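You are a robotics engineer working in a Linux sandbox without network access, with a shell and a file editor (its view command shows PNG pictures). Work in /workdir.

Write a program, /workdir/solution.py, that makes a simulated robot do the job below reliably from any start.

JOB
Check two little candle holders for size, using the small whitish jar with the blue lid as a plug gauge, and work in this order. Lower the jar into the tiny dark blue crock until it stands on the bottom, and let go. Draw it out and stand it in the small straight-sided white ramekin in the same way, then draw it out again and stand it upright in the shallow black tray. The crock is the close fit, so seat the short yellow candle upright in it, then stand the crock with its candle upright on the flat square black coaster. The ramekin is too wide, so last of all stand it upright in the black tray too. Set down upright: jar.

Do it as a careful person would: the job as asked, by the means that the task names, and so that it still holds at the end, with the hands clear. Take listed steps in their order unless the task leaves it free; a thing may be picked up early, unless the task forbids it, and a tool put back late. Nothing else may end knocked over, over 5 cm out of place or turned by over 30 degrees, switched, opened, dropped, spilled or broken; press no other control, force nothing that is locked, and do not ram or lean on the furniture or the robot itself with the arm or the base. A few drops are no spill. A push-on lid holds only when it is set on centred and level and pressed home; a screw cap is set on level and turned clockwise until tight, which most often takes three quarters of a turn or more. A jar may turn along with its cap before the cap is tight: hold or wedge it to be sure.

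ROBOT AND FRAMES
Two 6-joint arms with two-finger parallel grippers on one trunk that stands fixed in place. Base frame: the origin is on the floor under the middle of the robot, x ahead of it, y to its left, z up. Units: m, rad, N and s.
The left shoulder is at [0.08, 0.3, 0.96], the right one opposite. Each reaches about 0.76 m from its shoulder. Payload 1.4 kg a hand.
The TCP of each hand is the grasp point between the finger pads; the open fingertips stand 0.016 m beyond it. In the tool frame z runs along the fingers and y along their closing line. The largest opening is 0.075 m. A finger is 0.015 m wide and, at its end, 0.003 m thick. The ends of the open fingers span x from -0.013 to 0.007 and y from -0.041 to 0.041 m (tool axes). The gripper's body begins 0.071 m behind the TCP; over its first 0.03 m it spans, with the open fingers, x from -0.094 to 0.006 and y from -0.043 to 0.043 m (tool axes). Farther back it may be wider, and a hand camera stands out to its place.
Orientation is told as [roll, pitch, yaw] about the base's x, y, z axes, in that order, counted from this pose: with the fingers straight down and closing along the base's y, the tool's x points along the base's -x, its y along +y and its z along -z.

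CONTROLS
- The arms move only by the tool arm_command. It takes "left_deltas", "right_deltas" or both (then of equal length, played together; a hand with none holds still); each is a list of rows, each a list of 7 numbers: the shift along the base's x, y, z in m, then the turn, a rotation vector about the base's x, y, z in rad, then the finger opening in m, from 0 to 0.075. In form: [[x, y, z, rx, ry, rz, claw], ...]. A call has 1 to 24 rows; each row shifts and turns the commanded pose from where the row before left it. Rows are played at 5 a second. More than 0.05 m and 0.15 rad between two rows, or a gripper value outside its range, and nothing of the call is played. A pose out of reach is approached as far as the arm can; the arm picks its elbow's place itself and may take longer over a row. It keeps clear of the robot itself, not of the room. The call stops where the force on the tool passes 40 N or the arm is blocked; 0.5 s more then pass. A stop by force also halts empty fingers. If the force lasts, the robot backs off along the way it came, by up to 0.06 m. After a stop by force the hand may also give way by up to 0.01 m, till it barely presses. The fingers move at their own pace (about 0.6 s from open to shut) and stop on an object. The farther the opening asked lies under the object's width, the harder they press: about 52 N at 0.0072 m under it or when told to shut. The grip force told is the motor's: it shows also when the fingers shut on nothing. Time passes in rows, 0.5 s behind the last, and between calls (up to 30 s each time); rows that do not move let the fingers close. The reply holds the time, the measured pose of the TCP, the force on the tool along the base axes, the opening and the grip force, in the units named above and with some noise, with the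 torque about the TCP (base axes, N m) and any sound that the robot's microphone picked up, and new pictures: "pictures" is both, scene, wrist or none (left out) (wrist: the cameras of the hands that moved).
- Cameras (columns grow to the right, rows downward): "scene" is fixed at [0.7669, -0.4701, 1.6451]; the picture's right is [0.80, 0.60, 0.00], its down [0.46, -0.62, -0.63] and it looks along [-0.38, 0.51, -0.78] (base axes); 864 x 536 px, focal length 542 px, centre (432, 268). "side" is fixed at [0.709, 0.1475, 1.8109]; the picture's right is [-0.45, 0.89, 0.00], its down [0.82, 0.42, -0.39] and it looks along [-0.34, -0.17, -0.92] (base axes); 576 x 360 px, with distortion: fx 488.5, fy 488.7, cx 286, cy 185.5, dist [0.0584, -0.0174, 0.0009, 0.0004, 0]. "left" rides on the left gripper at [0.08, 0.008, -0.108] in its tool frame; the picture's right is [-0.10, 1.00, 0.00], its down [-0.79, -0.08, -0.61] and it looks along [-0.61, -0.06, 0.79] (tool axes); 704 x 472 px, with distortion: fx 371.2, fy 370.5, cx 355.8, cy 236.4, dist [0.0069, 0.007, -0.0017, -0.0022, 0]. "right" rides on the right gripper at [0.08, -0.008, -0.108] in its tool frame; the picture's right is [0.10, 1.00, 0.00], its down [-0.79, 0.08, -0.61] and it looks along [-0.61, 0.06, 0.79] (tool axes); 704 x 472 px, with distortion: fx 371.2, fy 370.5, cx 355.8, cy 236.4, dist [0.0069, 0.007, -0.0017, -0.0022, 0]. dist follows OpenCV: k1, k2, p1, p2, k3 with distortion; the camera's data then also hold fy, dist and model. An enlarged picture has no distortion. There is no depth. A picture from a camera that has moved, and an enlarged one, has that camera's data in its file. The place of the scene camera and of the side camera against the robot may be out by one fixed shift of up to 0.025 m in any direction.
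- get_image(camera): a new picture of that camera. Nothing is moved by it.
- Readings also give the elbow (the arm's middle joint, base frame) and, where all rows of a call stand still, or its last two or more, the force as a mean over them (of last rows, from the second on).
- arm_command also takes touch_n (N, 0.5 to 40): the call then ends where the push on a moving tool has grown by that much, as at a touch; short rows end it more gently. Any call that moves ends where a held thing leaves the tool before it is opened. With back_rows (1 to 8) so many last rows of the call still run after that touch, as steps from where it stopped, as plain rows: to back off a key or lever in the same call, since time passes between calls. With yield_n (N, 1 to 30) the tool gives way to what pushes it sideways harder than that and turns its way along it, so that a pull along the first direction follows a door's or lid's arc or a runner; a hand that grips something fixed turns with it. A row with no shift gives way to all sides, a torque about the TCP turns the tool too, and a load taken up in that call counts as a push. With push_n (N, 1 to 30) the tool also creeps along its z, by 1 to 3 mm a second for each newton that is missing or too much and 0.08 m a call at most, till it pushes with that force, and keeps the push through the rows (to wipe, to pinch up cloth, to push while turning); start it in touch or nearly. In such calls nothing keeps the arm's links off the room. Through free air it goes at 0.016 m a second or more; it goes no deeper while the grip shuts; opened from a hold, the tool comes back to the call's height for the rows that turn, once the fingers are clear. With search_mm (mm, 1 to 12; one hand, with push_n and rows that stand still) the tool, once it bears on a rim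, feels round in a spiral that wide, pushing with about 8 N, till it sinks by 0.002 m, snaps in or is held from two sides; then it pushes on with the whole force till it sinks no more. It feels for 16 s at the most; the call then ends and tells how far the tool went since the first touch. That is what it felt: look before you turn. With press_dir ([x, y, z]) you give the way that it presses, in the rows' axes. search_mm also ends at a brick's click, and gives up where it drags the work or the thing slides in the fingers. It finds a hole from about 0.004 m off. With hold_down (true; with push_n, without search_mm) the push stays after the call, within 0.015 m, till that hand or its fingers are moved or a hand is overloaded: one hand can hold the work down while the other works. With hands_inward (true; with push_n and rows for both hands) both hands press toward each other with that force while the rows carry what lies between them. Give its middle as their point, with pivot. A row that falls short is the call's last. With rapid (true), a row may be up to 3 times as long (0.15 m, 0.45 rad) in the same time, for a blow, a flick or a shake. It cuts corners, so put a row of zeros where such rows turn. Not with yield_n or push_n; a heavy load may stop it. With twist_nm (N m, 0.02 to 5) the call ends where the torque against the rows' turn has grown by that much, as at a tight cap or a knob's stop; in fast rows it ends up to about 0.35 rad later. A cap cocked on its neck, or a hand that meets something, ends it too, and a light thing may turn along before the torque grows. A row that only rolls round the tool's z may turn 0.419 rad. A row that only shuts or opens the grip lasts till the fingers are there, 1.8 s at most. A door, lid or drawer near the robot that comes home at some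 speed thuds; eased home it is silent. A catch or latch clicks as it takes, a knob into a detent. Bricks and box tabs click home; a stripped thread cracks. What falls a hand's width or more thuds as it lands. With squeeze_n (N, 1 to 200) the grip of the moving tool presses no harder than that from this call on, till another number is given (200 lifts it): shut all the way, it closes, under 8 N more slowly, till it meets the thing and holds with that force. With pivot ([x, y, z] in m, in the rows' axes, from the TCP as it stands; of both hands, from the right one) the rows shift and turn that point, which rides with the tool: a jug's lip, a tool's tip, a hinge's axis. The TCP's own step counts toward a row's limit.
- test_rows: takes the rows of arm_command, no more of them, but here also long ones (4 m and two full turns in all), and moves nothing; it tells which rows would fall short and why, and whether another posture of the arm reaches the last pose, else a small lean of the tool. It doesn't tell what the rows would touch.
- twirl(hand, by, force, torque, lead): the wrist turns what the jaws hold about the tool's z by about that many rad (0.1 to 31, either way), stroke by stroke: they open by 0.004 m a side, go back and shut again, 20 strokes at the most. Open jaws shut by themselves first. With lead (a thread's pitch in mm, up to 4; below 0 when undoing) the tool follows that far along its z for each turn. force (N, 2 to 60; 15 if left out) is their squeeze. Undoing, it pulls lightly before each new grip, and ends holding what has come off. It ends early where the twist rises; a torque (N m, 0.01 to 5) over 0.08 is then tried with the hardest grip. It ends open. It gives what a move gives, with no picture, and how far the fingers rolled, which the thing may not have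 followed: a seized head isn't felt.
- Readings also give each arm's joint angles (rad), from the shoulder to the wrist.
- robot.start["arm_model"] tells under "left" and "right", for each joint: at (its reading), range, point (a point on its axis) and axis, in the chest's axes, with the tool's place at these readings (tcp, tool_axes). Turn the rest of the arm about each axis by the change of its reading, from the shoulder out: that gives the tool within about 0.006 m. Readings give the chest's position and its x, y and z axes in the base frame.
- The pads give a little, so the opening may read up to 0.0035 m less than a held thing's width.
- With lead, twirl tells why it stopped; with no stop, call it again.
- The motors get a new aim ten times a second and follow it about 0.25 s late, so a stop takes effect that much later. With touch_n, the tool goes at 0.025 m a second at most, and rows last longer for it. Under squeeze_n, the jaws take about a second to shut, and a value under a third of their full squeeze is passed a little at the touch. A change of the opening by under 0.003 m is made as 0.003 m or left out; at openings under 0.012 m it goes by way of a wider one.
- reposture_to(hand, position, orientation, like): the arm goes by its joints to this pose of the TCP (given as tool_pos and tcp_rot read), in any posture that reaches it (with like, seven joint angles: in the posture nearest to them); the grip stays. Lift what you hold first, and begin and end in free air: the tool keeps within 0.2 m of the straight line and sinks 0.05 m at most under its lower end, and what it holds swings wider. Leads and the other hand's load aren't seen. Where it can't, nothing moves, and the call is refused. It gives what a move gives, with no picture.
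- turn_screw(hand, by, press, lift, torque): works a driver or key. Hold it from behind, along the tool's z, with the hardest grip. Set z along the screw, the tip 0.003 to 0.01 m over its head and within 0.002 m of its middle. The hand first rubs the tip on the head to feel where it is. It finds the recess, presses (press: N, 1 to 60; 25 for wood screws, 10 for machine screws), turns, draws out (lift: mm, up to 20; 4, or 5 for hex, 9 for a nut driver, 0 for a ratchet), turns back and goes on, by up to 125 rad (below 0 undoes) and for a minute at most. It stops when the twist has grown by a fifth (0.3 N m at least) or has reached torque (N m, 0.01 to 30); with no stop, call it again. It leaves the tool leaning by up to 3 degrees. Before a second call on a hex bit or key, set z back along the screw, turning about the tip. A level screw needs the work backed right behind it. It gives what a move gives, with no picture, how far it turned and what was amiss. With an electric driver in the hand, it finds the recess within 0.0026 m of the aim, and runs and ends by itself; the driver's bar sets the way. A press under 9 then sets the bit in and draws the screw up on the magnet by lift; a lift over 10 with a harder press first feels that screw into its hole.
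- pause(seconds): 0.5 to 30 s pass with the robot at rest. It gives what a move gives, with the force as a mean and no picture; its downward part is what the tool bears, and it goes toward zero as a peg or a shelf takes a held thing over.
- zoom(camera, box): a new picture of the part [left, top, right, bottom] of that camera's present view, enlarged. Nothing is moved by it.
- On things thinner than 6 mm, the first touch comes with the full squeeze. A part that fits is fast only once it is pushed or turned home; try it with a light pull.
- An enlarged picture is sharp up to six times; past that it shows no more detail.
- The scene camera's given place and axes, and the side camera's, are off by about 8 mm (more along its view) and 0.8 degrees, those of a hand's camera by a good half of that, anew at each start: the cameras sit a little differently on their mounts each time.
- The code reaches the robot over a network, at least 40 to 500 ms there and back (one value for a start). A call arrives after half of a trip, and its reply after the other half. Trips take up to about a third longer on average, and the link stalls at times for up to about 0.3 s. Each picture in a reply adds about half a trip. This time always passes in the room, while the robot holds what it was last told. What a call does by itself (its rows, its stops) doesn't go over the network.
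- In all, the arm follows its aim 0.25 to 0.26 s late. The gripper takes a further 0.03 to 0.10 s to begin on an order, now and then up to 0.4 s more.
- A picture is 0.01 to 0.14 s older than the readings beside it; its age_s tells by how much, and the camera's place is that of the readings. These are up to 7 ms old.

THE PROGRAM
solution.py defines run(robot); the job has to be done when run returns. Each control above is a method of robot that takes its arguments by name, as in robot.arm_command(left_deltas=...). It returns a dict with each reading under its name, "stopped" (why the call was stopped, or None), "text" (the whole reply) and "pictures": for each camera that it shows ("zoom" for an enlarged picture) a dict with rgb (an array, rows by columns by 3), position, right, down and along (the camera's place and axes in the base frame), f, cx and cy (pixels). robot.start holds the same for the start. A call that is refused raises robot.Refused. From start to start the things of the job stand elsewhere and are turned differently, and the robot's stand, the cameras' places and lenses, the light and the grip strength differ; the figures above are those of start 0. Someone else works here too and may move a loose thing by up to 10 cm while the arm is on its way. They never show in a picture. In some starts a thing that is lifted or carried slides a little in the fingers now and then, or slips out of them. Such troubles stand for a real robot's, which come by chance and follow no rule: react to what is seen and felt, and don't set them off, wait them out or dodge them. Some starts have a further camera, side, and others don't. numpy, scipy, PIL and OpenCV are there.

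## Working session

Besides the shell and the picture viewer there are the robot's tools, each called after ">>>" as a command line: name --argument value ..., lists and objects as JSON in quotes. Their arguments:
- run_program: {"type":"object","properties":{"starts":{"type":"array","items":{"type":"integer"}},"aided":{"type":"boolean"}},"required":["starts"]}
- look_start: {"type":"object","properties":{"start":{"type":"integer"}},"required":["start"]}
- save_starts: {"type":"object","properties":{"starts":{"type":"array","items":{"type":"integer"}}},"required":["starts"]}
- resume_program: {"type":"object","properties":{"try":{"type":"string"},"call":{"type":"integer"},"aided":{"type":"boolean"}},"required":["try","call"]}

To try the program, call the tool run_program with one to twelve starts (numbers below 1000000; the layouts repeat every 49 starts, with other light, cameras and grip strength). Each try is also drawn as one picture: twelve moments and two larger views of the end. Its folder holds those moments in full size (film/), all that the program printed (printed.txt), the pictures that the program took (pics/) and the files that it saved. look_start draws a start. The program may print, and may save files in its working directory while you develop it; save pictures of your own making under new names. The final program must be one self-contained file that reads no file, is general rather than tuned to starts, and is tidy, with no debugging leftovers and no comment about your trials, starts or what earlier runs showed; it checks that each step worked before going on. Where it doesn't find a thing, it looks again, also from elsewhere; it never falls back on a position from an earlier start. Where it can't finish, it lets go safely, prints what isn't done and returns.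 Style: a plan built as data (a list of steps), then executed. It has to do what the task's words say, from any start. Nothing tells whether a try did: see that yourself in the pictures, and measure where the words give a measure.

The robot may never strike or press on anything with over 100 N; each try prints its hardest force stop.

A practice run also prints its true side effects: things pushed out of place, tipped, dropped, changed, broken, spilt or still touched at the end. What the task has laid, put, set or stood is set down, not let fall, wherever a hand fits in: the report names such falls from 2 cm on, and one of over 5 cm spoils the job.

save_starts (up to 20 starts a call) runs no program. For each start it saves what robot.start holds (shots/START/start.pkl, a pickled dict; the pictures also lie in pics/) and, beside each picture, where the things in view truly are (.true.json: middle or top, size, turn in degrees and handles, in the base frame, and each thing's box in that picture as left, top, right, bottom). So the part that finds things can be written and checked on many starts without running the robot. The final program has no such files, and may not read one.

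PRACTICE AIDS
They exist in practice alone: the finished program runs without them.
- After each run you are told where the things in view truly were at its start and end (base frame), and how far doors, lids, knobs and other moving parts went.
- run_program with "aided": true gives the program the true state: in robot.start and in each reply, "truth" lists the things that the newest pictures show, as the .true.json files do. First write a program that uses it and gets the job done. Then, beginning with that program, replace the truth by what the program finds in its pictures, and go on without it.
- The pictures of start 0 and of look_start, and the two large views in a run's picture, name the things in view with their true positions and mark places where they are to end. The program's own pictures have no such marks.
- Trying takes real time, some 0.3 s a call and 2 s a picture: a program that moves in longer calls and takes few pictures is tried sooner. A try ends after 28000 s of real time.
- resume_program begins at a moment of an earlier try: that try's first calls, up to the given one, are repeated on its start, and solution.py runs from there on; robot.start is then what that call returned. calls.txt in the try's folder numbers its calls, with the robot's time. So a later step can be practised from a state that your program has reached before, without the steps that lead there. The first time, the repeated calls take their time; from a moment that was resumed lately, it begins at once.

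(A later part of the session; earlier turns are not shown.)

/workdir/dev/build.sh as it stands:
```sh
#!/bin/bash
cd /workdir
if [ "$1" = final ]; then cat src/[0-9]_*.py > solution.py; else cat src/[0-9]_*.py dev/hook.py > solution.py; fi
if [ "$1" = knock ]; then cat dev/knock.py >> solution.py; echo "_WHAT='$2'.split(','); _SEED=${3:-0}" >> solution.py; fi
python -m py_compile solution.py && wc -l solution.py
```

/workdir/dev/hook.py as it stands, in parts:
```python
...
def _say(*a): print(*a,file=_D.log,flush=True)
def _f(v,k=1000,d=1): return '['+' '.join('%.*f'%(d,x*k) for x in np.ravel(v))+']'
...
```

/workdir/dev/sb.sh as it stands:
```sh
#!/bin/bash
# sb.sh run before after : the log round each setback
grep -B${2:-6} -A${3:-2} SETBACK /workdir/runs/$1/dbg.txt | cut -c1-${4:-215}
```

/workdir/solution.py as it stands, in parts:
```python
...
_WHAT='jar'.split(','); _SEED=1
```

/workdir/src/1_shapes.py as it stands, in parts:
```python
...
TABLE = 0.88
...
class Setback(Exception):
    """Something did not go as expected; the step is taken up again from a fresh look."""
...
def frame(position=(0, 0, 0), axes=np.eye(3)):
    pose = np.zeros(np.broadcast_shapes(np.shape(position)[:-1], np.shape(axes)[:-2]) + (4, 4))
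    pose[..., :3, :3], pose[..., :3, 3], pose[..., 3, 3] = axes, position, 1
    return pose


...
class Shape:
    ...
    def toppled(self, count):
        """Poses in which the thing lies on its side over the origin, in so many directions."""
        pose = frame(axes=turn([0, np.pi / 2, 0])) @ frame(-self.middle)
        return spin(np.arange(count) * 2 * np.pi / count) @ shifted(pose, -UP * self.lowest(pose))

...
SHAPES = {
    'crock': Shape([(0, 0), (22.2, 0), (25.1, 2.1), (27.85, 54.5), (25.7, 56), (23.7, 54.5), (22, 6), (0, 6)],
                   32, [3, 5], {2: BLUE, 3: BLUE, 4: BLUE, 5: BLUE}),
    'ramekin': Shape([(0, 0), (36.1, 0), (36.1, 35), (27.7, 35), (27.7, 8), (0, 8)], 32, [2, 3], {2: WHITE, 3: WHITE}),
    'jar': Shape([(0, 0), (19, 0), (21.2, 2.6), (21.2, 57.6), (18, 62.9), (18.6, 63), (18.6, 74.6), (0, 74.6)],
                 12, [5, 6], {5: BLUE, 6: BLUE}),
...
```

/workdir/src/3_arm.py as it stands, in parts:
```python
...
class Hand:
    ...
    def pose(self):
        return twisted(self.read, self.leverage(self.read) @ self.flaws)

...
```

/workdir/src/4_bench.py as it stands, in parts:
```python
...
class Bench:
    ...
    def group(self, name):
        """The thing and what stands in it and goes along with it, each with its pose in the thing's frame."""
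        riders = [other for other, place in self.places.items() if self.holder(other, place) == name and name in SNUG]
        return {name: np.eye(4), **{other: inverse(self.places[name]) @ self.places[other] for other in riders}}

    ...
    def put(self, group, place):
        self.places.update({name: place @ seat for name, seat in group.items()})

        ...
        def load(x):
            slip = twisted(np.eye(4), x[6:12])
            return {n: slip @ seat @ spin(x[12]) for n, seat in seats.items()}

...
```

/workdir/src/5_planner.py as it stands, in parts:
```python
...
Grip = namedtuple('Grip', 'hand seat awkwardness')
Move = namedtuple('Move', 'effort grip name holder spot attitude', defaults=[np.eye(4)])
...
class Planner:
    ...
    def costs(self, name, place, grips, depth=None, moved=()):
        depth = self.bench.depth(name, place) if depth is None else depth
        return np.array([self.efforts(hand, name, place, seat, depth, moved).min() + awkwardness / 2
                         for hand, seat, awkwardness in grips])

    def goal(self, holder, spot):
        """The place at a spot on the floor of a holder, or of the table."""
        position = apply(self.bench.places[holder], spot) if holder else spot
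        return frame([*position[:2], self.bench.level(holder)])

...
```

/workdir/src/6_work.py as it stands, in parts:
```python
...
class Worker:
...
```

```bash
cd /workdir && grep -v '^  c' runs/018_start17/dbg.txt | cut -c1-230 | head -120
```

```text
W1 c0 unseen [] moved [] maperr ram[4 19] cro[9 17] can[3 12] jar[-2 19] tra[-1 25] coa[9 10]
W2 c3 unseen [] moved [] maperr ram[4 19] cro[9 17] can[3 12] jar[-2 19] tra[-1 25] coa[9 10]
MOVE right jar > crock [0 0 0] tilt 55 effort 1.3 
W3 c7 unseen ['jar'] moved [] maperr ram[-12 7] cro[-9 8] can[-10 5] jar[-14 6] tra[-17 8] coa[-7 6]
L1 c8 r jar: ram 0.91/1.0 jar 0.85/1.0 tra 0.81/0.8 | jump[-18.6 11.0 10.5][2.5 -3.4 1.4] 0.6s 
MOVE right jar > crock [0 0 0] tilt 60 effort 2.0 
W4 c10 unseen ['jar'] moved [] maperr ram[-12 9] cro[-9 8] can[-10 5] jar[-14 6] tra[-17 6] coa[-7 6]
L2 c11 r jar: ram 0.56/0.3 jar 0.86/0.8 tra 0.74/0.8 | jump[-4.4 0.5 -3.0][0.1 -0.0 0.1] 0.3s 
L3 c14 r jar: ram 0.70/0.3 jar 0.72/0.9 tra 0.77/0.7 | jump[0.0 -0.1 -1.0][-0.1 -0.0 0.2] 0.3s 
L4 c17 r jar: jar 0.70/0.9 tra 0.88/0.7 | jump[1.0 0.6 -0.4][-0.1 -0.1 0.1] 0.2s 
KNOCK jar
SETBACK c32 the jar has slipped out of the fingers
W5 c37 unseen [] moved ['jar[10 -26]'] maperr ram[-12 9] cro[-9 8] can[-10 5] tra[-17 5] coa[-7 6] jar[-13 9] jar axis[0.00 0.00 1.00] truetilt 0
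MOVE right jar > crock [0 0 0] tilt 60 effort 2.0 
W6 c40 unseen ['ramekin'] moved [] maperr ram[-12 9] cro[-9 8] can[-10 5] tra[-17 5] coa[-7 6] jar[-13 9] jar axis[0.00 0.00 1.00] truetilt 0
L5 c41 r jar: ram 0.80/0.4 cro 0.63/1.0 tra 0.93/0.7 jar 0.88/0.8 | jump[-2.3 0.0 3.1][0.5 -0.2 -0.4] z0.3 lean0.7 0.3s 
L6 c44 r jar: ram 0.70/0.3 cro 0.66/1.0 tra 0.95/0.6 jar 0.82/0.9 | jump[-1.0 0.9 -0.9][-0.2 -0.2 0.0] z0.9 lean1.3 0.3s 
L7 c47 r jar: ram 0.64/0.3 cro 0.74/0.8 can 0.21/0.3 tra 0.71/0.5 jar 0.78/0.9 | jump[0.0 0.2 -0.6][-0.0 0.1 0.1] z0.7 lean1.4 0.3s 
W7 c57 unseen ['crock', 'candle'] moved [] maperr ram[-10 8] cro[-10 10] can[-10 5] tra[-16 5] coa[-7 6]
L8 c58 r crock: jar 0.94/0.8 cro 0.94/0.4 | jump[1.1 1.2 -2.7][-0.2 0.1 0.0] slip[-0.8 0.2 1.5] lean1.0 rel[-31.9 -71.8 99.4] true[-34 -72 99] 0.2s 
L9 c62 r crock: jar 0.90/0.8 cro 0.41/0.2 | jump[0.6 0.1 -0.0][-0.1 -0.1 0.1] slip[0.1 0.1 -0.0] lean0.1 rel[-14.8 -34.7 82.0] true[-16 -38 81] 0.2s 
L10 c68 r crock: jar 0.85/0.7 cro 0.91/0.4 | jump[0.2 0.8 -2.7][-0.1 0.0 0.2] slip[0.3 0.3 -0.0] lean1.0 rel[-0.0 -1.1 62.1] true[-1 -2 63] 0.2s 
L11 c71 r crock: jar 0.88/0.6 cro 0.93/0.5 | jump[0.5 -0.3 -0.4][-0.1 0.0 0.1] slip[-0.2 0.0 0.1] lean0.2 rel[0.6 -0.4 51.9] true[0 -2 53] 0.2s 
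L12 c83 r jar: ram 0.68/0.4 cro 0.94/0.6 jar 0.94/0.6 | jump[-0.6 0.8 1.1][0.1 -0.1 -0.0] z5.7 lean0.7 0.2s 
MOVE right jar > ramekin [0 0 0] tilt 60 effort 2.4 
W8 c85 unseen ['crock', 'candle', 'jar'] moved [] maperr ram[-11 7] cro[-10 9] can[-10 5] tra[-16 5] coa[-7 6] jar[-7 11]
L13 c86 r jar: ram 0.71/0.4 cro 0.95/0.6 jar 0.93/0.7 | jump[0.6 0.3 -0.2][-0.1 0.1 0.1] 0.2s 
L14 c89 r jar: ram 0.78/0.3 cro 0.89/0.6 jar 0.93/0.6 | jump[1.5 -1.3 0.6][-0.1 -0.5 -0.3] 0.2s 
L15 c93 r jar: cro 0.90/0.6 jar 0.85/0.5 | jump[-0.0 0.4 -1.1][-0.1 0.0 0.0] 0.2s 
W9 c104 unseen [] moved [] maperr ram[-11 8] cro[-11 8] can[-10 5] tra[-16 5] coa[-7 6]
L16 c105 r ramekin: jar 0.75/0.7 ram 0.63/0.6 cro 0.92/0.8 tra 0.72/0.7 | jump[-0.4 -0.8 1.2][-0.1 -0.4 0.1] slip[-0.2 -0.2 0.1] lean1.5 rel[-131.4 -14.0 83.2] true[-133 -13 84] 0.4s 
L17 c111 r ramekin: jar 0.75/0.7 ram 0.69/0.4 cro 0.97/0.5 tra 0.76/0.5 | jump[-0.4 0.6 -0.9][-0.0 -0.1 0.1] slip[0.1 0.2 -0.4] lean0.5 rel[-62.3 -4.2 65.6] true[-63 -4 66] 0.3s 
L18 c117 r ramekin: jar 0.82/0.8 ram 0.86/0.2 cro 1.00/0.4 tra 0.80/0.3 | jump[-0.6 0.4 -1.2][-0.1 0.0 0.1] slip[-0.8 0.8 2.5] lean2.6 rel[0.3 0.7 58.5] true[-1 0 60] 0.2s 
L19 c123 r ramekin: jar 0.80/0.6 ram 0.66/0.6 cro 0.96/0.4 tra 0.79/0.4 | jump[-0.1 0.7 -0.6][-0.1 0.0 0.1] slip[0.3 0.0 -0.5] lean0.1 rel[-1.4 0.3 41.1] true[-3 -1 42] 0.4s 
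L20 c134 r jar: ram 0.68/0.2 cro 0.39/0.7 tra 0.79/0.3 jar 0.91/0.7 | jump[-0.7 0.7 0.3][0.1 -0.1 -0.1] z7.9 lean0.7 0.1s 
MOVE left jar > tray [-45 12 0] tilt 50 effort 0.7 
W10 c137 unseen ['ramekin', 'jar'] moved [] maperr ram[-13 6] cro[-10 9] can[-10 5] tra[-15 4] coa[-7 6] jar[-9 8]
L21 c138 l jar: ram 0.93/0.8 cro 0.58/1.0 can 0.87/1.0 tra 0.80/0.4 coa 0.80/0.7 jar 0.87/0.8 | jump[-13.8 14.2 -5.4][1.8 2.1 0.7] 0.7s 
MOVE left jar > tray [-65 12 0] tilt 50 effort 0.7 
W11 c142 unseen [] moved [] maperr ram[-12 7] cro[-10 7] can[-10 5] tra[-16 7] coa[-7 4] jar[-10 7]
L22 c143 l jar: ram 0.86/0.7 cro 0.78/0.8 coa 0.99/0.9 jar 0.86/0.8 | jump[1.6 1.0 -2.3][0.4 0.2 -0.0] 0.3s 
L23 c149 l jar: ram 0.75/0.8 cro 0.79/0.5 coa 0.98/0.7 jar 0.84/0.7 | jump[0.0 -0.3 -0.9][-0.0 0.0 -0.0] 0.3s 
L24 c152 l jar: ram 0.67/0.8 cro 0.69/0.3 coa 0.97/0.6 jar 0.91/0.7 | jump[0.3 -0.2 -0.2][0.1 -0.1 -0.0] 0.3s 
W12 c166 unseen [] moved [] maperr ram[-13 8] cro[-9 8] can[-10 5] tra[-16 7] coa[-7 4]
L25 c167 l tray: jar 0.79/0.8 ram 0.70/1.0 cro 0.74/0.8 tra 0.94/0.5 | jump[-3.3 -2.5 1.5][0.1 0.2 0.2] slip[-2.3 -0.8 0.9] lean2.6 rel[-66.1 -21.0 69.6] true[-65 -18 68] 0.4s 
L26 c170 l tray: jar 0.71/0.8 ram 0.68/0.7 cro 0.64/0.7 tra 0.96/0.4 | jump[0.7 0.6 -1.2][-0.2 -0.2 -0.1] slip[0.2 0.7 -0.6] lean1.2 rel[3.3 -24.7 64.0] true[4 -25 64] 0.4s 
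L27 c173 l tray: jar 0.81/0.8 ram 0.75/0.3 cro 0.66/0.3 tra 0.93/0.4 | jump[0.9 1.5 -0.4][-0.1 -0.1 0.1] slip[1.1 -0.0 -1.9] lean1.9 rel[56.5 -31.7 40.7] true[58 -33 40] 0.5s 
L28 c181 l jar: ram 0.71/0.6 cro 0.66/0.6 tra 0.95/0.3 jar 0.83/1.0 | jump[-0.3 0.3 -0.2][0.0 -0.0 -0.0] z4.7 lean0.5 0.3s 
MOVE right candle > crock [0 0 0] tilt 60 effort 2.0 
W13 c185 unseen ['candle'] moved [] maperr ram[-13 8] cro[-10 7] can[-10 5] tra[-14 6] coa[-7 4] jar[-15 8]
L29 c186 r candle: ram 0.73/1.0 cro 0.83/0.9 can 0.89/0.8 tra 0.90/0.5 coa 0.95/0.5 jar 0.93/0.8 | jump[-2.8 -2.5 2.8][0.3 -0.8 -0.1] 0.5s 
L30 c192 r candle: ram 0.67/1.0 cro 0.83/0.8 can 0.87/1.0 tra 0.36/0.4 coa 0.97/0.5 jar 0.91/0.7 | jump[-0.4 1.4 -0.5][-0.2 0.0 0.2] 0.5s 
L31 c195 r candle: ram 0.86/0.9 cro 0.89/0.5 can 0.85/1.0 tra 0.00/0.3 coa 0.97/0.5 jar 0.90/0.7 | jump[-0.6 0.5 -0.2][-0.0 -0.0 0.2] 0.4s 
  TEXT time_s: 325.3 | left_tool_pos: [0.1577, 0.5358, 1.0607] | left_tcp_rot: [-0.016, -0.547, 1.22] | left_ft_force: [0.1, -0.2, 0.4] | left_moment: [0.02, -0.06, 0.03] | left_opening: 0.075 | left_grip_force: 0.1 | left_joint a
SETBACK c199 the candle has slipped out of the fingers
W14 c204 unseen [] moved ['candle[-16 -6]'] maperr ram[-12 6] cro[-9 7] tra[-15 7] coa[-6 5] jar[-14 6] can[-10 6] candle axis[0.00 0.00 1.00] truetilt 0
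MOVE right candle > crock [0 0 0] tilt 60 effort 2.0 
W15 c206 unseen [] moved [] maperr ram[-12 6] cro[-9 7] tra[-15 7] coa[-6 5] jar[-14 6] can[-10 6] candle axis[0.00 0.00 1.00] truetilt 0
L32 c207 r candle: ram 0.71/1.0 cro 0.81/0.8 coa 0.97/0.8 can 0.85/0.9 | jump[-0.4 -0.0 1.1][0.1 -0.5 0.0] z0.5 lean0.3 0.3s 
L33 c210 r candle: ram 0.73/1.0 cro 0.73/0.8 coa 0.97/0.6 can 0.87/1.0 | jump[-0.1 0.0 -0.7][-0.0 -0.1 0.1] z0.5 lean0.5 0.3s 
L34 c214 r candle: ram 0.91/1.0 cro 0.92/0.3 coa 0.97/0.6 can 0.83/1.0 | jump[-0.3 1.4 -0.3][0.0 -0.1 0.3] z0.1 lean1.4 0.3s 
  TEXT time_s: 364.6 | left_tool_pos: [0.1576, 0.5358, 1.0607] | left_tcp_rot: [-0.016, -0.546, 1.22] | left_ft_force: [0.2, -0.8, -1.1] | left_moment: [0.02, -0.01, -0.03] | left_opening: 0.075 | left_grip_force: 0.0 | left_joint
SETBACK c220 the candle has slipped out of the fingers
W16 c225 unseen [] moved ['candle[-14 -8]'] maperr ram[-10 7] cro[-8 6] tra[-15 7] coa[-7 4] jar[-14 6] can[-10 5] candle axis[0.00 0.00 1.00] truetilt 0
MOVE right candle > crock [0 0 0] tilt 60 effort 2.6 
W17 c228 unseen [] moved [] maperr ram[-10 7] cro[-8 6] tra[-15 7] coa[-7 4] jar[-14 6] can[-10 5] candle axis[0.00 0.00 1.00] truetilt 0
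L35 c229 r candle: ram 0.64/1.0 cro 0.83/0.9 coa 0.95/0.6 can 0.87/1.0 | jump[-0.7 -0.2 1.1][0.0 -0.3 -0.2] z0.3 lean0.7 0.3s 
L36 c232 r candle: ram 0.66/0.8 cro 0.76/0.8 coa 0.95/0.6 can 0.89/1.0 | jump[-0.3 0.7 -0.9][-0.1 -0.0 0.2] z0.4 lean0.6 0.3s 
L37 c237 r candle: ram 0.70/0.6 cro 0.79/0.4 coa 0.94/0.5 can 0.73/1.0 | jump[0.4 -0.6 -0.4][-0.1 -0.0 0.0] z0.7 lean2.6 0.3s 
W18 c249 unseen ['crock'] moved [] maperr ram[-10 7] cro[-7 7] tra[-15 7] coa[-7 5] jar[-14 6]
L38 c250 r crock: can 0.97/0.8 cro 0.93/0.3 | jump[1.9 0.5 -2.7][-0.0 0.0 0.1] slip[-0.5 0.0 0.1] lean0.2 rel[-19.8 -35.1 86.7] true[-18 -34 86] 0.3s 
L39 c256 r crock: can 0.96/0.8 cro 0.96/0.6 | jump[1.9 0.9 -1.5][-0.1 0.1 0.2] slip[0.2 0.2 -0.2] lean0.3 rel[-9.9 -13.5 66.2] true[-10 -13 66] 0.3s 
L40 c262 r crock: can 0.92/0.8 cro 0.94/0.5 | jump[0.2 0.4 -1.0][-0.1 0.1 0.1] slip[-0.4 -0.1 0.7] lean1.5 rel[-1.0 0.9 50.4] true[-2 1 51] 0.3s 
L41 c267 r crock: can 0.97/0.5 cro 0.95/0.6 | jump[0.4 0.2 0.7][-0.1 -0.1 0.1] slip[0.5 0.1 1.0] lean2.9 rel[-0.1 0.8 40.1] true[0 1 41] 0.2s 
L42 c277 r candle: ram 0.74/0.3 cro 0.95/0.8 can 0.00/0.5 | jump[0.9 -0.8 0.9][-0.1 -0.1 -0.0] z6.2 lean1.4 0.3s 
MOVE right crock > coaster [0 0 0] tilt 55 effort 1.1 
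W19 c279 unseen ['crock', 'candle'] moved [] maperr ram[-10 6] cro[-8 6] tra[-15 7] coa[-7 5] jar[-14 6] can[-10 6]
L43 c280 r crock: ram 0.67/0.5 cro 0.93/0.9 can 0.00/0.5 | jump[-0.2 1.7 0.0][0.0 -0.1 0.1] 0.3s 
L44 c285 r crock: ram 0.65/0.4 cro 0.89/0.9 can 0.86/0.5 | jump[0.5 0.5 -0.5][-0.1 0.2 0.2] 0.3s 
L45 c288 r crock: cro 0.85/1.0 can 0.00/0.0 | jump[0.2 -0.6 -0.6][-0.0 -0.1 0.0] 0.2s 
W20 c302 unseen ['coaster'] moved [] maperr ram[-10 6] tra[-15 7] coa[-7 5] jar[-14 6]
L46 c303 r coaster: cro 0.82/0.8 can 0.00/0.0 coa 0.74/0.5 | jump[4.5 2.8 -1.5][-0.4 -0.1 0.4] slip[-1.3 -0.2 0.9] lean0.3 rel[-50.6 -23.3 68.5] true[-58 -26 70] 0.3s 
L47 c306 r coaster: cro 0.79/0.7 can 0.00/0.0 coa 0.74/0.6 | jump[-2.3 -2.8 2.2][0.1 -0.2 -0.1] slip[0.4 0.6 -0.8] lean0.6 rel[-32.7 -18.2 51.5] true[-34 -18 50] 0.3s 
L48 c309 r coaster: cro 0.79/0.8 can 0.00/0.0 coa 0.92/0.4 | jump[0.1 0.4 -0.9][0.1 0.0 0.2] slip[-0.0 -0.4 0.7] lean1.1 rel[0.3 1.0 41.8] true[0 1 42] 0.3s 
L49 c317 r crock: coa 1.00/0.2 cro 0.91/0.9 can 0.90/0.5 | jump[1.5 0.1 0.4][0.0 0.2 0.2] z7.8 lean0.3 0.3s 
MOVE left ramekin > tray [45 0 0] tilt 45 effort 0.4 
W21 c321 unseen ['jar'] moved [] maperr ram[-10 6] tra[-15 7] coa[-5 4] jar[-14 6] cro[-5 4] can[-8 3]
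L50 c322 l ramekin: ram 0.75/1.0 coa 0.99/0.7 cro 0.74/0.9 can 0.76/0.4 | jump[3.0 1.3 -1.6][0.2 0.2 0.0] 0.3s 
L51 c326 l ramekin: ram 0.54/1.0 coa 0.98/0.6 cro 0.84/1.0 can 0.94/0.1 | jump[0.5 -1.1 -0.7][0.1 -0.1 0.1] 0.3s 
L52 c329 l ramekin: ram 0.52/0.8 coa 0.96/0.4 cro 0.80/0.7 can 1.00/0.1 | jump[0.7 -0.4 -0.3][0.0 -0.1 0.1] 0.3s 
W22 c334 unseen ['crock'] moved [] maperr tra[-15 7] coa[-6 6] jar[-14 6] cro[-5 3] can[-7 5]
L53 c335 l tray: ram 0.60/0.8 tra 0.86/0.5 jar 0.00/0.3 | jump[-2.0 -1.2 0.3][-0.1 -0.2 -0.1] slip[0.5 -0.2 -0.9] lean0.6 rel[-76.9 16.8 55.2] true[-75 18 55] 0.4s 
L54 c338 l tray: ram 0.59/0.8 tra 0.87/0.6 jar 0.74/0.3 | jump[0.5 -0.0 -0.1][-0.0 -0.1 -0.0] slip[-0.0 0.0 -0.0] lean0.2 rel[-53.2 20.5 45.9] true[-51 21 46] 0.3s 
L55 c341 l tray: ram 0.57/0.8 tra 0.83/0.5 jar 0.85/0.6 | jump[0.6 1.4 -0.6][0.1 0.0 0.0] slip[-3.0 0.1 -2.0] lean1.2 rel[-40.1 19.4 23.3] true[-38 20 20] 0.4s 
  TEXT time_s: 550.3 | left_tool_pos: [0.5097, 0.2479, 0.9229] | left_tcp_rot: [-0.005, -0.949, -0.189] | left_ft_force: [1.9, -0.6, 1.4] | left_mean force: [-0.86, 0.52, -0.17] | left_moment: [-0.03, 0.06, -0.01] | left_opening: 
L56 c351 l ramekin: tra 0.77/0.7 jar 0.88/0.7 ram 0.66/0.8 | jump[0.6 -1.1 -1.2][-0.2 0.0 -0.1] z7.2 lean0.7 0.3s 
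W23 c353 unseen ['crock'] moved [] maperr tra[-14 6] coa[-6 6] jar[-14 7] cro[-5 3] can[-7 5] ram[-16 7]
W24 c356 unseen ['crock'] moved [] maperr tra[-14 6] coa[-6 6] jar[-14 7] cro[-5 3] can[-7 5] ram[-16 7]
W25 c359 unseen ['crock'] moved [] maperr tra[-14 6] coa[-6 6] jar[-14 7] cro[-5 3] can[-7 5] ram[-16 7]
W26 c363 unseen ['crock'] moved [] maperr tra[-14 6] coa[-6 6] jar[-14 7] cro[-5 3] can[-7 5] ram[-16 7]
W27 c365 unseen [] moved [] maperr tra[-14 6] coa[-6 6] jar[-14 7] cro[-5 3] can[-7 5] ram[-16 7]
```

View /workdir/runs/018_start17/film.png

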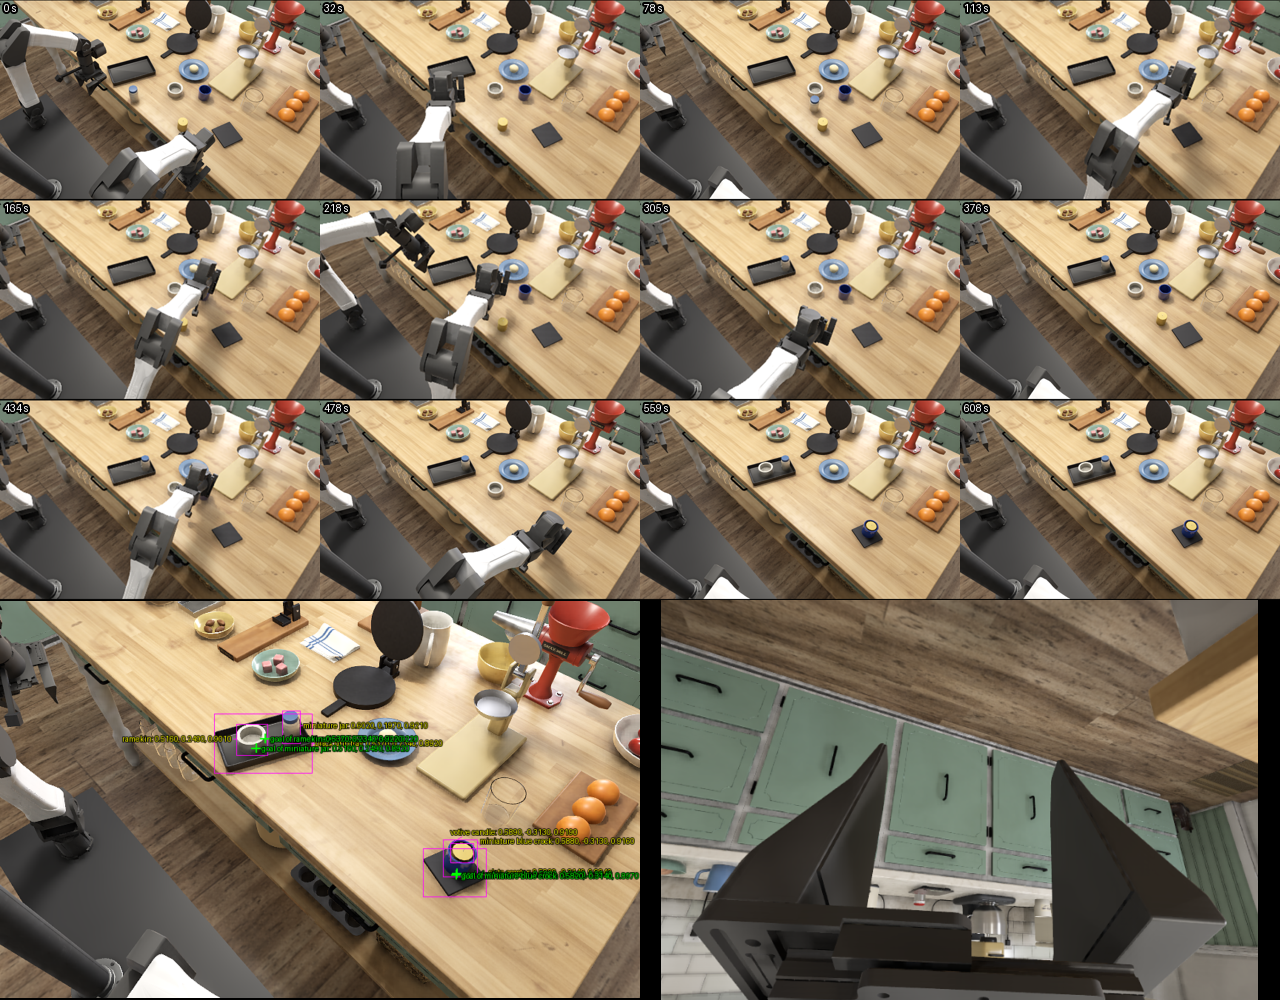

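```bash
cd /workdir && dev/sb.sh 018_start17 9 1 260; grep -n -i 'sound\|thud' runs/018_start17/dbg.txt | head; python - <<'E'
import pickle
f=open('runs/018_start17/moves.pkl','rb'); pickle.load(f)
while 1:
    try: c,h,rows,kw,a=pickle.load(f)
    except EOFError: break
    if c in (29,30,31,32,199,220): print(c,h,len(rows),a[h+'_tcp_rot'],a[h+'_tool_pos'],a['stopped'], a['text'][-300:].replace('\n',' | ') if c>100 else '')
E
```

```text
  c25 t50 r n6 d[0.0 0.0 0.0] got[-0.1 0.1 0.2] F[1 1 0] o41.1 g31 
  c26 t51 r n2 d[0.3 0.2 15.0] got[-3.7 -3.6 1.5] F[-0 0 -4] o41.1 g31 
  c27 t53 r n2 d[4.0 3.8 14.7] got[1.5 2.4 9.4] F[1 -0 -3] o41.1 g32 
  c28 t54 r n1 d[2.5 1.5 8.9] got[3.1 2.0 9.6] F[-3 -3 -3] o41.1 g31 
  c29 t60 r n24 d[99.8 -191.3 23.0] got[100.7 -186.1 39.6] F[-6 0 -1] o41.1 g31 
KNOCK jar
  c30 t62 r n4 d[0.0 0.0 0.0] got[1.9 0.6 3.5] F[-2 -1 1] o75.0 g0 
  c31 t63 r n2 d[0.9 0.1 39.9] got[2.7 0.9 31.6] F[-1 -0 -3] o75.0 g0 
  c32 t67 r n6 d[0.0 0.0 0.0] got[-1.3 0.5 2.0] F[-1 1 -2] o0.0 g35 
SETBACK c32 the jar has slipped out of the fingers
  c33 t69 r n4 d[0.0 0.0 0.0] got[0.4 0.0 1.3] F[1 1 -0] o75.0 g0 
--
L30 c192 r candle: ram 0.67/1.0 cro 0.83/0.8 can 0.87/1.0 tra 0.36/0.4 coa 0.97/0.5 jar 0.91/0.7 | jump[-0.4 1.4 -0.5][-0.2 0.0 0.2] 0.5s 
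  c193 t315 r n2 d[16.9 4.5 -8.5] got[11.5 3.7 -5.1] F[-4 -1 -0] o74.7 g0 
  c194 t316 r n2 d[12.5 2.6 -7.0] got[12.8 2.5 -7.2] F[-5 -1 0] o74.7 g0 
L31 c195 r candle: ram 0.86/0.9 cro 0.89/0.5 can 0.85/1.0 tra 0.00/0.3 coa 0.97/0.5 jar 0.90/0.7 | jump[-0.6 0.5 -0.2][-0.0 -0.0 0.2] 0.4s 
  c196 t320 r n6 d[0.0 0.0 0.0] got[1.3 0.4 0.8] F[-2 -0 1] o39.0 g32 
  c197 t322 r n2 d[0.2 0.1 14.9] got[-1.5 -0.9 4.6] F[-0 1 -4] o39.0 g32 
  c198 t323 r n2 d[1.7 1.0 14.7] got[2.8 0.2 17.3] F[-0 0 -4] o39.0 g32 
  c199 t325 r n20 d[186.9 -21.8 57.4] got[58.0 -14.9 80.7] F[-1 1 -1] o0.0 g34 stopped in row 5 (right hand): the held thing left the tool; the commanded pose is now the measured one
  TEXT time_s: 325.3 | left_tool_pos: [0.1577, 0.5358, 1.0607] | left_tcp_rot: [-0.016, -0.547, 1.22] | left_ft_force: [0.1, -0.2, 0.4] | left_moment: [0.02, -0.06, 0.03] | left_opening: 0.075 | left_grip_force: 0.1 | left_joint angles: [-1.18, -0.353, 0.0, 1.
SETBACK c199 the candle has slipped out of the fingers
  c200 t328 r n4 d[0.0 0.0 0.0] got[0.0 0.1 -0.1] F[-0 -1 0] o75.0 g0 
--
  c213 t353 r n1 d[0.9 -1.4 -1.5] got[2.1 -1.3 -1.3] F[2 1 1] o75.0 g0 
L34 c214 r candle: ram 0.91/1.0 cro 0.92/0.3 coa 0.97/0.6 can 0.83/1.0 | jump[-0.3 1.4 -0.3][0.0 -0.1 0.3] z0.1 lean1.4 0.3s 
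  c215 t355 r n1 d[0.0 -2.1 -0.5] got[2.8 -1.0 2.3] F[-0 1 1] o75.0 g0 
  c216 t356 r n1 d[-2.3 -0.8 -3.1] got[-1.7 -0.8 -2.9] F[1 1 2] o75.0 g0 
  c217 t359 r n6 d[0.0 0.0 0.0] got[0.0 -0.4 -0.1] F[1 0 1] o38.7 g32 
  c218 t360 r n2 d[0.2 0.1 15.0] got[-4.7 -1.1 1.4] F[-4 -1 -4] o38.7 g31 
  c219 t362 r n2 d[4.9 1.2 14.6] got[4.2 0.5 14.9] F[-1 0 -4] o38.7 g31 
  c220 t365 r n24 d[135.7 26.6 64.0] got[46.5 -6.1 74.0] F[-1 1 0] o0.6 g0 stopped in row 6 (right hand): the held thing left the tool; the commanded pose is now the measured one
  TEXT time_s: 364.6 | left_tool_pos: [0.1576, 0.5358, 1.0607] | left_tcp_rot: [-0.016, -0.546, 1.22] | left_ft_force: [0.2, -0.8, -1.1] | left_moment: [0.02, -0.01, -0.03] | left_opening: 0.075 | left_grip_force: 0.0 | left_joint angles: [-1.18, -0.353, 0.0, 
SETBACK c220 the candle has slipped out of the fingers
  c221 t367 r n4 d[0.0 0.0 0.0] got[0.0 -0.1 0.0] F[0 0 0] o75.0 g0 
29 right 24 [1.253, -0.16, -0.541] [0.5412, -0.1055, 0.99] None 
30 right 4 [1.267, -0.167, -0.546] [0.5431, -0.1049, 0.9935] None 
31 right 2 [1.269, -0.166, -0.546] [0.5458, -0.104, 1.0251] None 
32 right 6 [1.269, -0.157, -0.541] [0.5445, -0.1035, 1.0271] None 
199 right 20 [0.104, -1.016, 0.536] [0.5413, -0.1832, 1.0176] stopped in row 5 (right hand): the held thing left the tool; the commanded pose is now the measured one w: [0.141, -0.2909, 1.2171] | right joints allow a turn about the tool's z of: [2.269, -1.745] | chest position: [-0.0, -0.0002, 0.9599] | chest axes: [[1.0, 0.0, 0.0], [0.0, 1.0, 0.0], [0.0, 0.0, 1.0]] | stopped in row 5 (right hand): the held thing left the tool; the commanded pose is now the measured one
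220 right 24 [0.032, -1.033, 0.276] [0.5706, -0.1961, 1.0043] stopped in row 6 (right hand): the held thing left the tool; the commanded pose is now the measured one w: [0.1499, -0.2851, 1.2141] | right joints allow a turn about the tool's z of: [2.094, -1.92] | chest position: [-0.0, -0.0002, 0.9599] | chest axes: [[1.0, 0.0, 0.0], [0.0, 1.0, 0.0], [0.0, 0.0, 1.0]] | stopped in row 6 (right hand): the held thing left the tool; the commanded pose is now the measured one
```

```bash
cd /workdir && grep -c . /dev/null; grep -H 'SETBACK' runs/*/dbg.txt | cut -c1-120 | tail -40
cat > dev/knock.py <<'E'


# ======== development: lay a thing on its side on purpose, and forget it, to practise standing it up
_sd=Worker.set_down
def _set_down(s,hand,move):
    rng=np.random.default_rng(int(abs(s.robot.start['left_tool_pos'][0])*1e6)+_SEED)
    name=_WHAT[rng.integers(len(_WHAT))]
    if hand.held==name and not getattr(s,'_knocked',0):
        s._knocked=1; pl=s.planner; here=(hand.pose@hand.load[name])[:3,3]; goal=pl.goal(move.holder,move.spot)[:3,3]
        aim=here+(goal-here)*rng.uniform(0.2,0.7); g=[Grip(hand,hand.load[name],0)]
        spots=sorted(pl.spots(name,None),key=lambda p:np.linalg.norm((p-aim)[:2]))[:12]
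        for _ in range(300):
            spot=spots[rng.integers(len(spots))]; att=SHAPES[name].toppled(36)[rng.integers(36)]
            if pl.costs(name,pl.goal(None,spot)@att,g).min()<14: break
        _say('KNOCK',name,_f(spot),_f(att[:3,2],1,2))
        with suppress(Setback): _sd(s,hand,Move(0,g[0],name,None,spot,att))
        if not hand.load:
            s.bench.put(s.bench.group(name),frame([*spot[:2]+rng.normal(size=2)*0.03,TABLE])); s.bench.refuted[name]=[]
        raise Setback('knocked over on purpose')
    return _sd(s,hand,move)
Worker.set_down=_set_down
E
dev/build.sh knock jar 1
```

```text
0
runs/007_start3/dbg.txt:SETBACK c77 the right hand does not see the ramekin where it should be
runs/007_start4/dbg.txt:SETBACK c30 the right hand does not see the crock where it should be
runs/007_start5/dbg.txt:SETBACK c136 the candle has been moved
runs/007_start6/dbg.txt:SETBACK c89 the right arm is at the end of its reach
runs/009_start3/dbg.txt:SETBACK c255 the ramekin does not stand right
runs/009_start4/dbg.txt:SETBACK c25 the crock is not where it should be
runs/009_start4/dbg.txt:SETBACK c101 the jar does not go down
runs/009_start4/dbg.txt:SETBACK c114 the ramekin is not where it should be
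runs/009_start6/dbg.txt:SETBACK c232 the tray is not where it should be
runs/009_start7/dbg.txt:SETBACK c81 the jar has slipped out of the fingers
runs/009_start7/dbg.txt:SETBACK c96 the left hand was stopped on its way
runs/009_start7/dbg.txt:SETBACK c109 the left hand was stopped on its way
runs/009_start7/dbg.txt:SETBACK c121 the left hand was stopped on its way
runs/009_start7/dbg.txt:SETBACK c133 the left hand was stopped on its way
runs/009_start7/dbg.txt:SETBACK c146 the left hand was stopped on its way
runs/009_start7/dbg.txt:SETBACK c158 the left hand was stopped on its way
runs/009_start7/dbg.txt:SETBACK c171 the left hand was stopped on its way
runs/009_start8/dbg.txt:SETBACK c30 the crock is not where it should be
runs/009_start8/dbg.txt:SETBACK c65 the ramekin has been moved
runs/009_start8/dbg.txt:SETBACK c88 the jar has slipped out of the fingers
runs/016_start12/dbg.txt:SETBACK c158 the candle has slipped out of the fingers
runs/016_start13/dbg.txt:SETBACK c120 the tray has been moved
runs/016_start14/dbg.txt:SETBACK c10 the jar has been moved
runs/016_start8/dbg.txt:SETBACK c65 the ramekin has been moved
runs/017_start16/dbg.txt:SETBACK c37 the jar has slipped out of the fingers
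runs/018_start17/dbg.txt:SETBACK c32 the jar has slipped out of the fingers
runs/018_start17/dbg.txt:SETBACK c199 the candle has slipped out of the fingers
runs/018_start17/dbg.txt:SETBACK c220 the candle has slipped out of the fingers
1568 solution.py
```

>>> run_program --starts '[18]' --aided true

```text
start 18: the program ran to its end; ended at 554 s after 284 calls; force stops 0; side effects: none; picture: runs/019_start18/film.png
truly, at the start (base frame, m): miniature jar middle [0.499, 0.127, 0.917], turned -61.0 degrees; blue pot top [0.47, -0.033, 0.886], turned 172.0 degrees; ramekin top [0.612, 0.092, 0.888], turned -109.0 degrees; black drip tray middle [0.499, 0.362, 0.892], turned 179.0 degrees; votive candle middle [0.432, -0.153, 0.905], turned 109.0 degrees; miniature blue crock middle [0.47, -0.033, 0.908], turned 172.0 degrees; slate coaster middle [0.63, -0.14, 0.884], turned 2.0 degrees; ramekin middle [0.612, 0.092, 0.897], turned -109.0 degrees; canning table middle drawer middle [0.606, 0.45, 0.743], slid to 0.0 (shut 0.0, open 0.36); canning table right drawer middle [0.606, -0.143, 0.743], slid to 0.0 (shut 0.0, open 0.36)
truly, at the end (base frame, m): miniature jar middle [0.445, 0.354, 0.921], turned -31.0 degrees; blue pot top [0.639, -0.138, 0.894], turned 161.0 degrees; ramekin top [0.544, 0.376, 0.892], turned -53.0 degrees; black drip tray middle [0.499, 0.362, 0.892], turned 179.0 degrees; votive candle middle [0.64, -0.138, 0.919], turned 106.0 degrees; miniature blue crock middle [0.639, -0.138, 0.916], turned 161.0 degrees; slate coaster middle [0.63, -0.14, 0.884], turned 2.0 degrees; ramekin middle [0.544, 0.376, 0.901], turned -53.0 degrees
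truly, parts that move: canning table middle drawer slides from 0 (shut) to 360 (open) mm: 0 at the start, 0 to 0 on the way, 0 at the end; canning table right drawer slides from 0 (shut) to 360 (open) mm: 0 at the start, 0 to 0 on the way, 0 at the end; tortilla press lever turns from 0 (shut) to 100 (open) degrees: -0 at the start, -0 to -0 on the way, -0 at the end
Setback: knocked over on purpose.
Setback: there is no room for the crock.
```

```bash
cd /workdir && grep -v '^  c' runs/019_start18/dbg.txt | cut -c1-250 | sed -n '1,45p'; dev/sb.sh 019_start18 8 6 250 | tail -20
```

```text
W1 c0 unseen [] moved [] maperr ram[-9 25] cro[-11 21] can[-12 21] jar[-9 23] tra[-9 28] coa[-10 23]
W2 c3 unseen [] moved [] maperr ram[-9 25] cro[-11 21] can[-12 21] jar[-9 23] tra[-9 28] coa[-10 23]
MOVE left jar > crock [0 0 0] tilt 35 effort 0.1 
W3 c7 unseen ['crock', 'candle', 'jar', 'coaster'] moved [] maperr ram[-14 25] cro[-14 23] can[-15 24] jar[-14 24] tra[-14 26] coa[-14 25]
L1 c8 l jar: ram 0.92/0.7 cro 0.16/0.8 can 0.15/1.0 jar 0.74/1.0 tra 0.33/0.6 coa 0.53/0.1 | jump[-10.7 15.2 0.8][2.2 -1.3 0.2] 0.8s 
MOVE left jar > crock [0 0 0] tilt 35 effort 0.1 
W4 c10 unseen ['crock', 'jar', 'coaster'] moved [] maperr ram[-14 26] cro[-14 23] can[-15 24] jar[-13 23] tra[-14 26] coa[-14 25]
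L2 c11 l jar: ram 0.86/0.6 cro 0.40/1.0 jar 0.86/1.0 tra 0.14/0.2 coa 0.66/0.5 | jump[-4.6 6.9 0.1][0.6 -0.5 -0.5] 0.4s 
L3 c14 l jar: ram 0.79/0.5 cro 0.43/0.9 jar 0.78/1.0 coa 0.62/0.6 | jump[0.0 1.1 -0.1][0.0 -0.1 -0.1] 0.3s 
L4 c17 l jar: ram 0.82/0.4 cro 0.92/0.6 jar 0.77/1.0 coa 0.61/0.6 | jump[-0.8 -0.0 -0.0][0.1 -0.0 -0.2] 0.4s 
KNOCK jar [550.0 25.0 0.0] [-0.34 0.94 0.00]
SETBACK c20 the left hand has no room to work with the jar there
SETBACK c20 knocked over on purpose
W5 c22 unseen ['candle'] moved ['coaster[-57 479]'] maperr ram[-12 26] cro[-10 22] can[-15 24] tra[-14 26] coa[-71 502]
W6 c25 unseen ['candle'] moved [] maperr ram[-12 26] cro[-10 22] can[-15 24] tra[-14 26] coa[-71 502]
W7 c28 unseen [] moved [] maperr ram[-12 26] cro[-10 22] can[-15 24] tra[-14 26] coa[-71 502]
MOVE left jar > crock [0 0 0] tilt 35 effort 0.3 
W8 c32 unseen ['candle', 'coaster'] moved [] maperr ram[-12 26] cro[-10 22] can[-15 24] tra[-14 26] coa[-71 502]
L5 c33 l crock: jar 0.84/0.8 cro 0.92/0.6 can 0.87/0.8 | jump[-2.3 1.6 -0.8][0.7 0.0 -0.9] slip[-0.1 -0.2 0.7] lean0.7 rel[-58.3 -23.6 99.0] true[-59 -23 99] 0.4s 
L6 c37 l crock: jar 0.83/0.8 ram 0.84/0.2 cro 0.90/0.4 can 0.77/1.0 | jump[0.9 0.1 0.7][-0.2 -0.0 -0.2] slip[0.1 0.1 -0.2] lean0.3 rel[-27.8 -13.5 82.5] true[-27 -14 83] 0.3s 
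L7 c41 l crock: jar 0.84/0.8 ram 0.93/0.3 cro 0.74/0.5 can 0.76/1.0 | jump[1.2 -0.5 0.7][-0.2 -0.1 0.0] slip[0.1 0.0 -0.1] lean0.2 rel[1.5 -0.4 70.6] true[1 0 71] 0.4s 
L8 c45 l crock: jar 0.84/0.7 ram 0.84/0.3 cro 0.79/0.6 can 0.74/1.0 | jump[1.1 1.2 -1.2][0.0 0.1 0.1] slip[0.2 0.0 -0.3] lean0.2 rel[0.7 0.9 51.9] true[1 1 52] 0.4s 
L9 c54 l jar: ram 0.76/0.6 cro 0.81/0.7 can 0.89/1.0 jar 0.81/0.7 | jump[0.2 0.1 2.2][0.1 -0.0 0.0] z6.6 lean0.5 0.2s 
MOVE left jar > ramekin [0 0 0] tilt 45 effort 0.5 
W9 c56 unseen ['crock', 'candle', 'coaster', 'jar'] moved [] maperr ram[-14 24] cro[-13 23] can[-11 22] tra[-14 26] coa[-71 502] jar[-13 23]
L10 c57 l jar: ram 0.68/0.6 cro 0.88/0.8 can 0.89/1.0 jar 0.88/0.7 | jump[-0.9 -0.2 0.7][0.0 -0.1 -0.2] 0.3s 
L11 c60 l jar: ram 0.67/0.4 cro 0.81/0.8 can 0.86/1.0 jar 0.90/0.7 | jump[0.9 0.3 -0.1][0.1 0.0 0.0] 0.3s 
L12 c63 l jar: ram 0.71/0.2 cro 0.88/0.7 can 0.80/1.0 jar 0.91/0.7 | jump[0.0 0.3 0.1][0.0 -0.0 0.1] 0.4s 
W10 c75 unseen ['crock', 'coaster'] moved [] maperr ram[-14 25] cro[-11 21] can[-11 22] tra[-14 26] coa[-71 502]
L13 c76 l ramekin: jar 0.91/0.8 ram 0.90/0.6 | jump[-0.4 0.4 0.2][-0.1 0.2 0.1] slip[0.2 0.5 -0.7] lean1.7 rel[-13.5 63.9 89.1] true[-13 64 89] 0.3s 
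L14 c81 l ramekin: jar 0.92/0.8 ram 0.87/0.4 | jump[0.3 1.2 0.3][-0.0 0.1 0.0] slip[0.2 0.1 -0.3] lean0.3 rel[-2.2 32.2 70.8] true[-2 32 71] 0.3s 
L15 c87 l ramekin: jar 0.90/0.8 ram 0.90/0.4 | jump[0.1 -0.1 -0.3][-0.1 0.1 0.1] slip[0.0 -0.1 0.1] lean0.5 rel[-0.8 -0.5 58.8] true[-1 0 59] 0.3s 
L16 c92 l ramekin: jar 0.95/0.7 ram 0.92/0.6 | jump[-0.2 -0.4 -0.5][-0.0 0.0 -0.0] slip[0.2 -0.0 -0.2] lean0.1 rel[-0.6 -0.5 43.3] true[0 -1 44] 0.3s 
L17 c100 l jar: ram 0.94/0.6 jar 0.83/0.8 | jump[0.5 0.7 1.1][-0.0 -0.1 0.1] z8.4 lean1.2 0.3s 
MOVE left jar > tray [-65 -12 0] tilt 45 effort 10.4 
W11 c102 unseen ['crock', 'coaster', 'jar'] moved [] maperr ram[-14 24] cro[-11 21] can[-11 22] tra[-14 26] coa[-71 502] jar[-16 25]
L18 c103 l jar: ram 0.91/0.8 jar 0.83/0.8 | jump[-0.9 -0.3 0.5][-0.1 -0.0 -0.1] 0.2s 
L19 c109 l jar: ram 0.75/0.8 jar 0.86/0.8 | jump[-0.3 -0.1 -1.1][0.0 0.0 0.1] 0.3s 
L20 c114 l jar: ram 0.70/0.8 jar 0.90/0.7 | jump[-0.1 0.5 0.1][0.0 -0.0 -0.0] 0.3s 
W12 c126 unseen ['coaster'] moved [] maperr ram[-14 24] cro[-11 21] can[-11 22] tra[-14 26] coa[-71 502]
L21 c127 l tray: jar 0.90/0.8 ram 0.67/1.0 tra 0.84/0.7 coa 0.87/0.3 | jump[-3.6 -0.5 5.9][0.6 -0.5 -0.3] slip[-1.8 0.2 2.9] lean2.7 rel[-125.1 -23.1 77.1] true[-120 -19 74] 0.5s 
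L22 c131 l tray: jar 0.87/0.8 ram 0.67/0.6 tra 0.79/0.7 coa 0.06/0.1 | jump[-0.0 0.3 -0.7][-0.1 -0.0 0.0] slip[0.4 0.2 -0.7] lean1.0 rel[-91.2 -15.1 65.2] true[-87 -12 62] 0.5s 
L23 c137 l tray: jar 0.83/0.8 ram 0.69/0.4 tra 0.86/0.7 coa 0.01/0.1 | jump[0.4 0.7 -0.4][-0.2 0.1 0.0] slip[0.1 -0.0 -0.3] lean0.4 rel[-63.4 -10.2 41.0] true[-60 -8 39] 0.5s 
L24 c144 l jar: ram 0.69/0.7 tra 0.74/0.7 coa 0.05/0.1 jar 0.77/1.0 | jump[0.4 0.7 -0.0][-0.3 -0.0 -0.1] z7.4 lean1.7 0.4s 
MOVE right candle > crock [0 0 0] tilt 30 effort 0.0 
  c23 t65 l n20 d[-28.4 71.7 -4.0] got[-33.0 65.7 -5.4] F[-11 5 -6] o40.8 g34 
  c24 t70 r n20 d[120.2 85.5 2.2] got[125.4 78.6 6.8] F[2 -1 1] o75.0 g0 
W6 c25 unseen ['candle'] moved [] maperr ram[-12 26] cro[-10 22] can[-15 24] tra[-14 26] coa[-71 502]
  c26 t77 l n20 d[32.2 129.7 1.3] got[32.9 130.9 -5.2] F[3 -0 -0] o40.8 g34 
--
L32 c181 r crock: can 0.81/0.6 ram 0.58/0.4 cro 0.74/0.7 tra 0.63/0.5 coa 0.40/0.6 | jump[-0.5 0.5 0.3][-0.1 0.1 0.1] slip[0.0 -0.2 -0.3] lean0.6 rel[-1.0 -0.6 41.2] true[-2 -1 41] 0.4s 
  c182 t334 r n1 d[0.3 0.3 -8.5] got[0.1 -0.3 -9.2] F[5 3 1] o38.9 g33 
  c183 t335 r n1 d[0.1 1.0 -6.8] got[0.5 0.3 -6.3] F[10 6 2] o38.9 g33 
  c184 t336 r n1 d[-0.3 0.4 -4.3] got[-0.8 0.0 -5.2] F[6 3 1] o38.9 g33 
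  c185 t337 r n1 d[0.3 0.7 -3.4] got[0.1 0.2 -1.2] F[-3 -3 -2] o38.9 g32 
  c186 t339 r n4 d[0.0 0.0 0.0] got[0.5 -0.4 0.8] F[-1 -1 -2] o74.9 g0 
  c187 t341 r n7 d[-48.5 -25.9 44.3] got[-44.2 -22.2 47.9] F[6 4 3] o74.9 g0 
L33 c188 r candle: ram 0.44/1.0 cro 0.86/1.0 tra 0.91/0.5 coa 0.42/0.5 jar 0.13/0.4 can 0.92/0.5 | jump[1.1 -0.8 1.2][-0.1 0.0 -0.2] z8.3 lean0.5 0.4s 
SETBACK c188 there is no room for the crock
  c189 t348 r n24 d[-153.5 -363.0 19.5] got[-157.4 -363.4 19.6] F[-2 1 -2] o74.9 g0 
  c190 t351 r n10 d[-121.7 -109.8 30.9] got[-121.3 -109.2 31.5] F[-0 2 -4] o74.9 g0 
W16 c191 unseen ['crock'] moved ['coaster[60 -477]'] maperr ram[-11 20] cro[-12 21] tra[-13 25] coa[-14 25] jar[-17 22] can[-14 20]
  c192 t359 l n20 d[125.9 -12.9 2.8] got[123.6 -14.8 1.4] F[-2 -2 -3] o74.9 g0 
  c193 t364 r n20 d[118.8 85.1 -0.6] got[115.0 83.8 -0.5] F[-3 2 -5] o74.9 g0 
W17 c194 unseen ['crock'] moved [] maperr ram[-11 20] cro[-12 21] tra[-13 25] coa[-14 25] jar[-17 22] can[-14 20]
```

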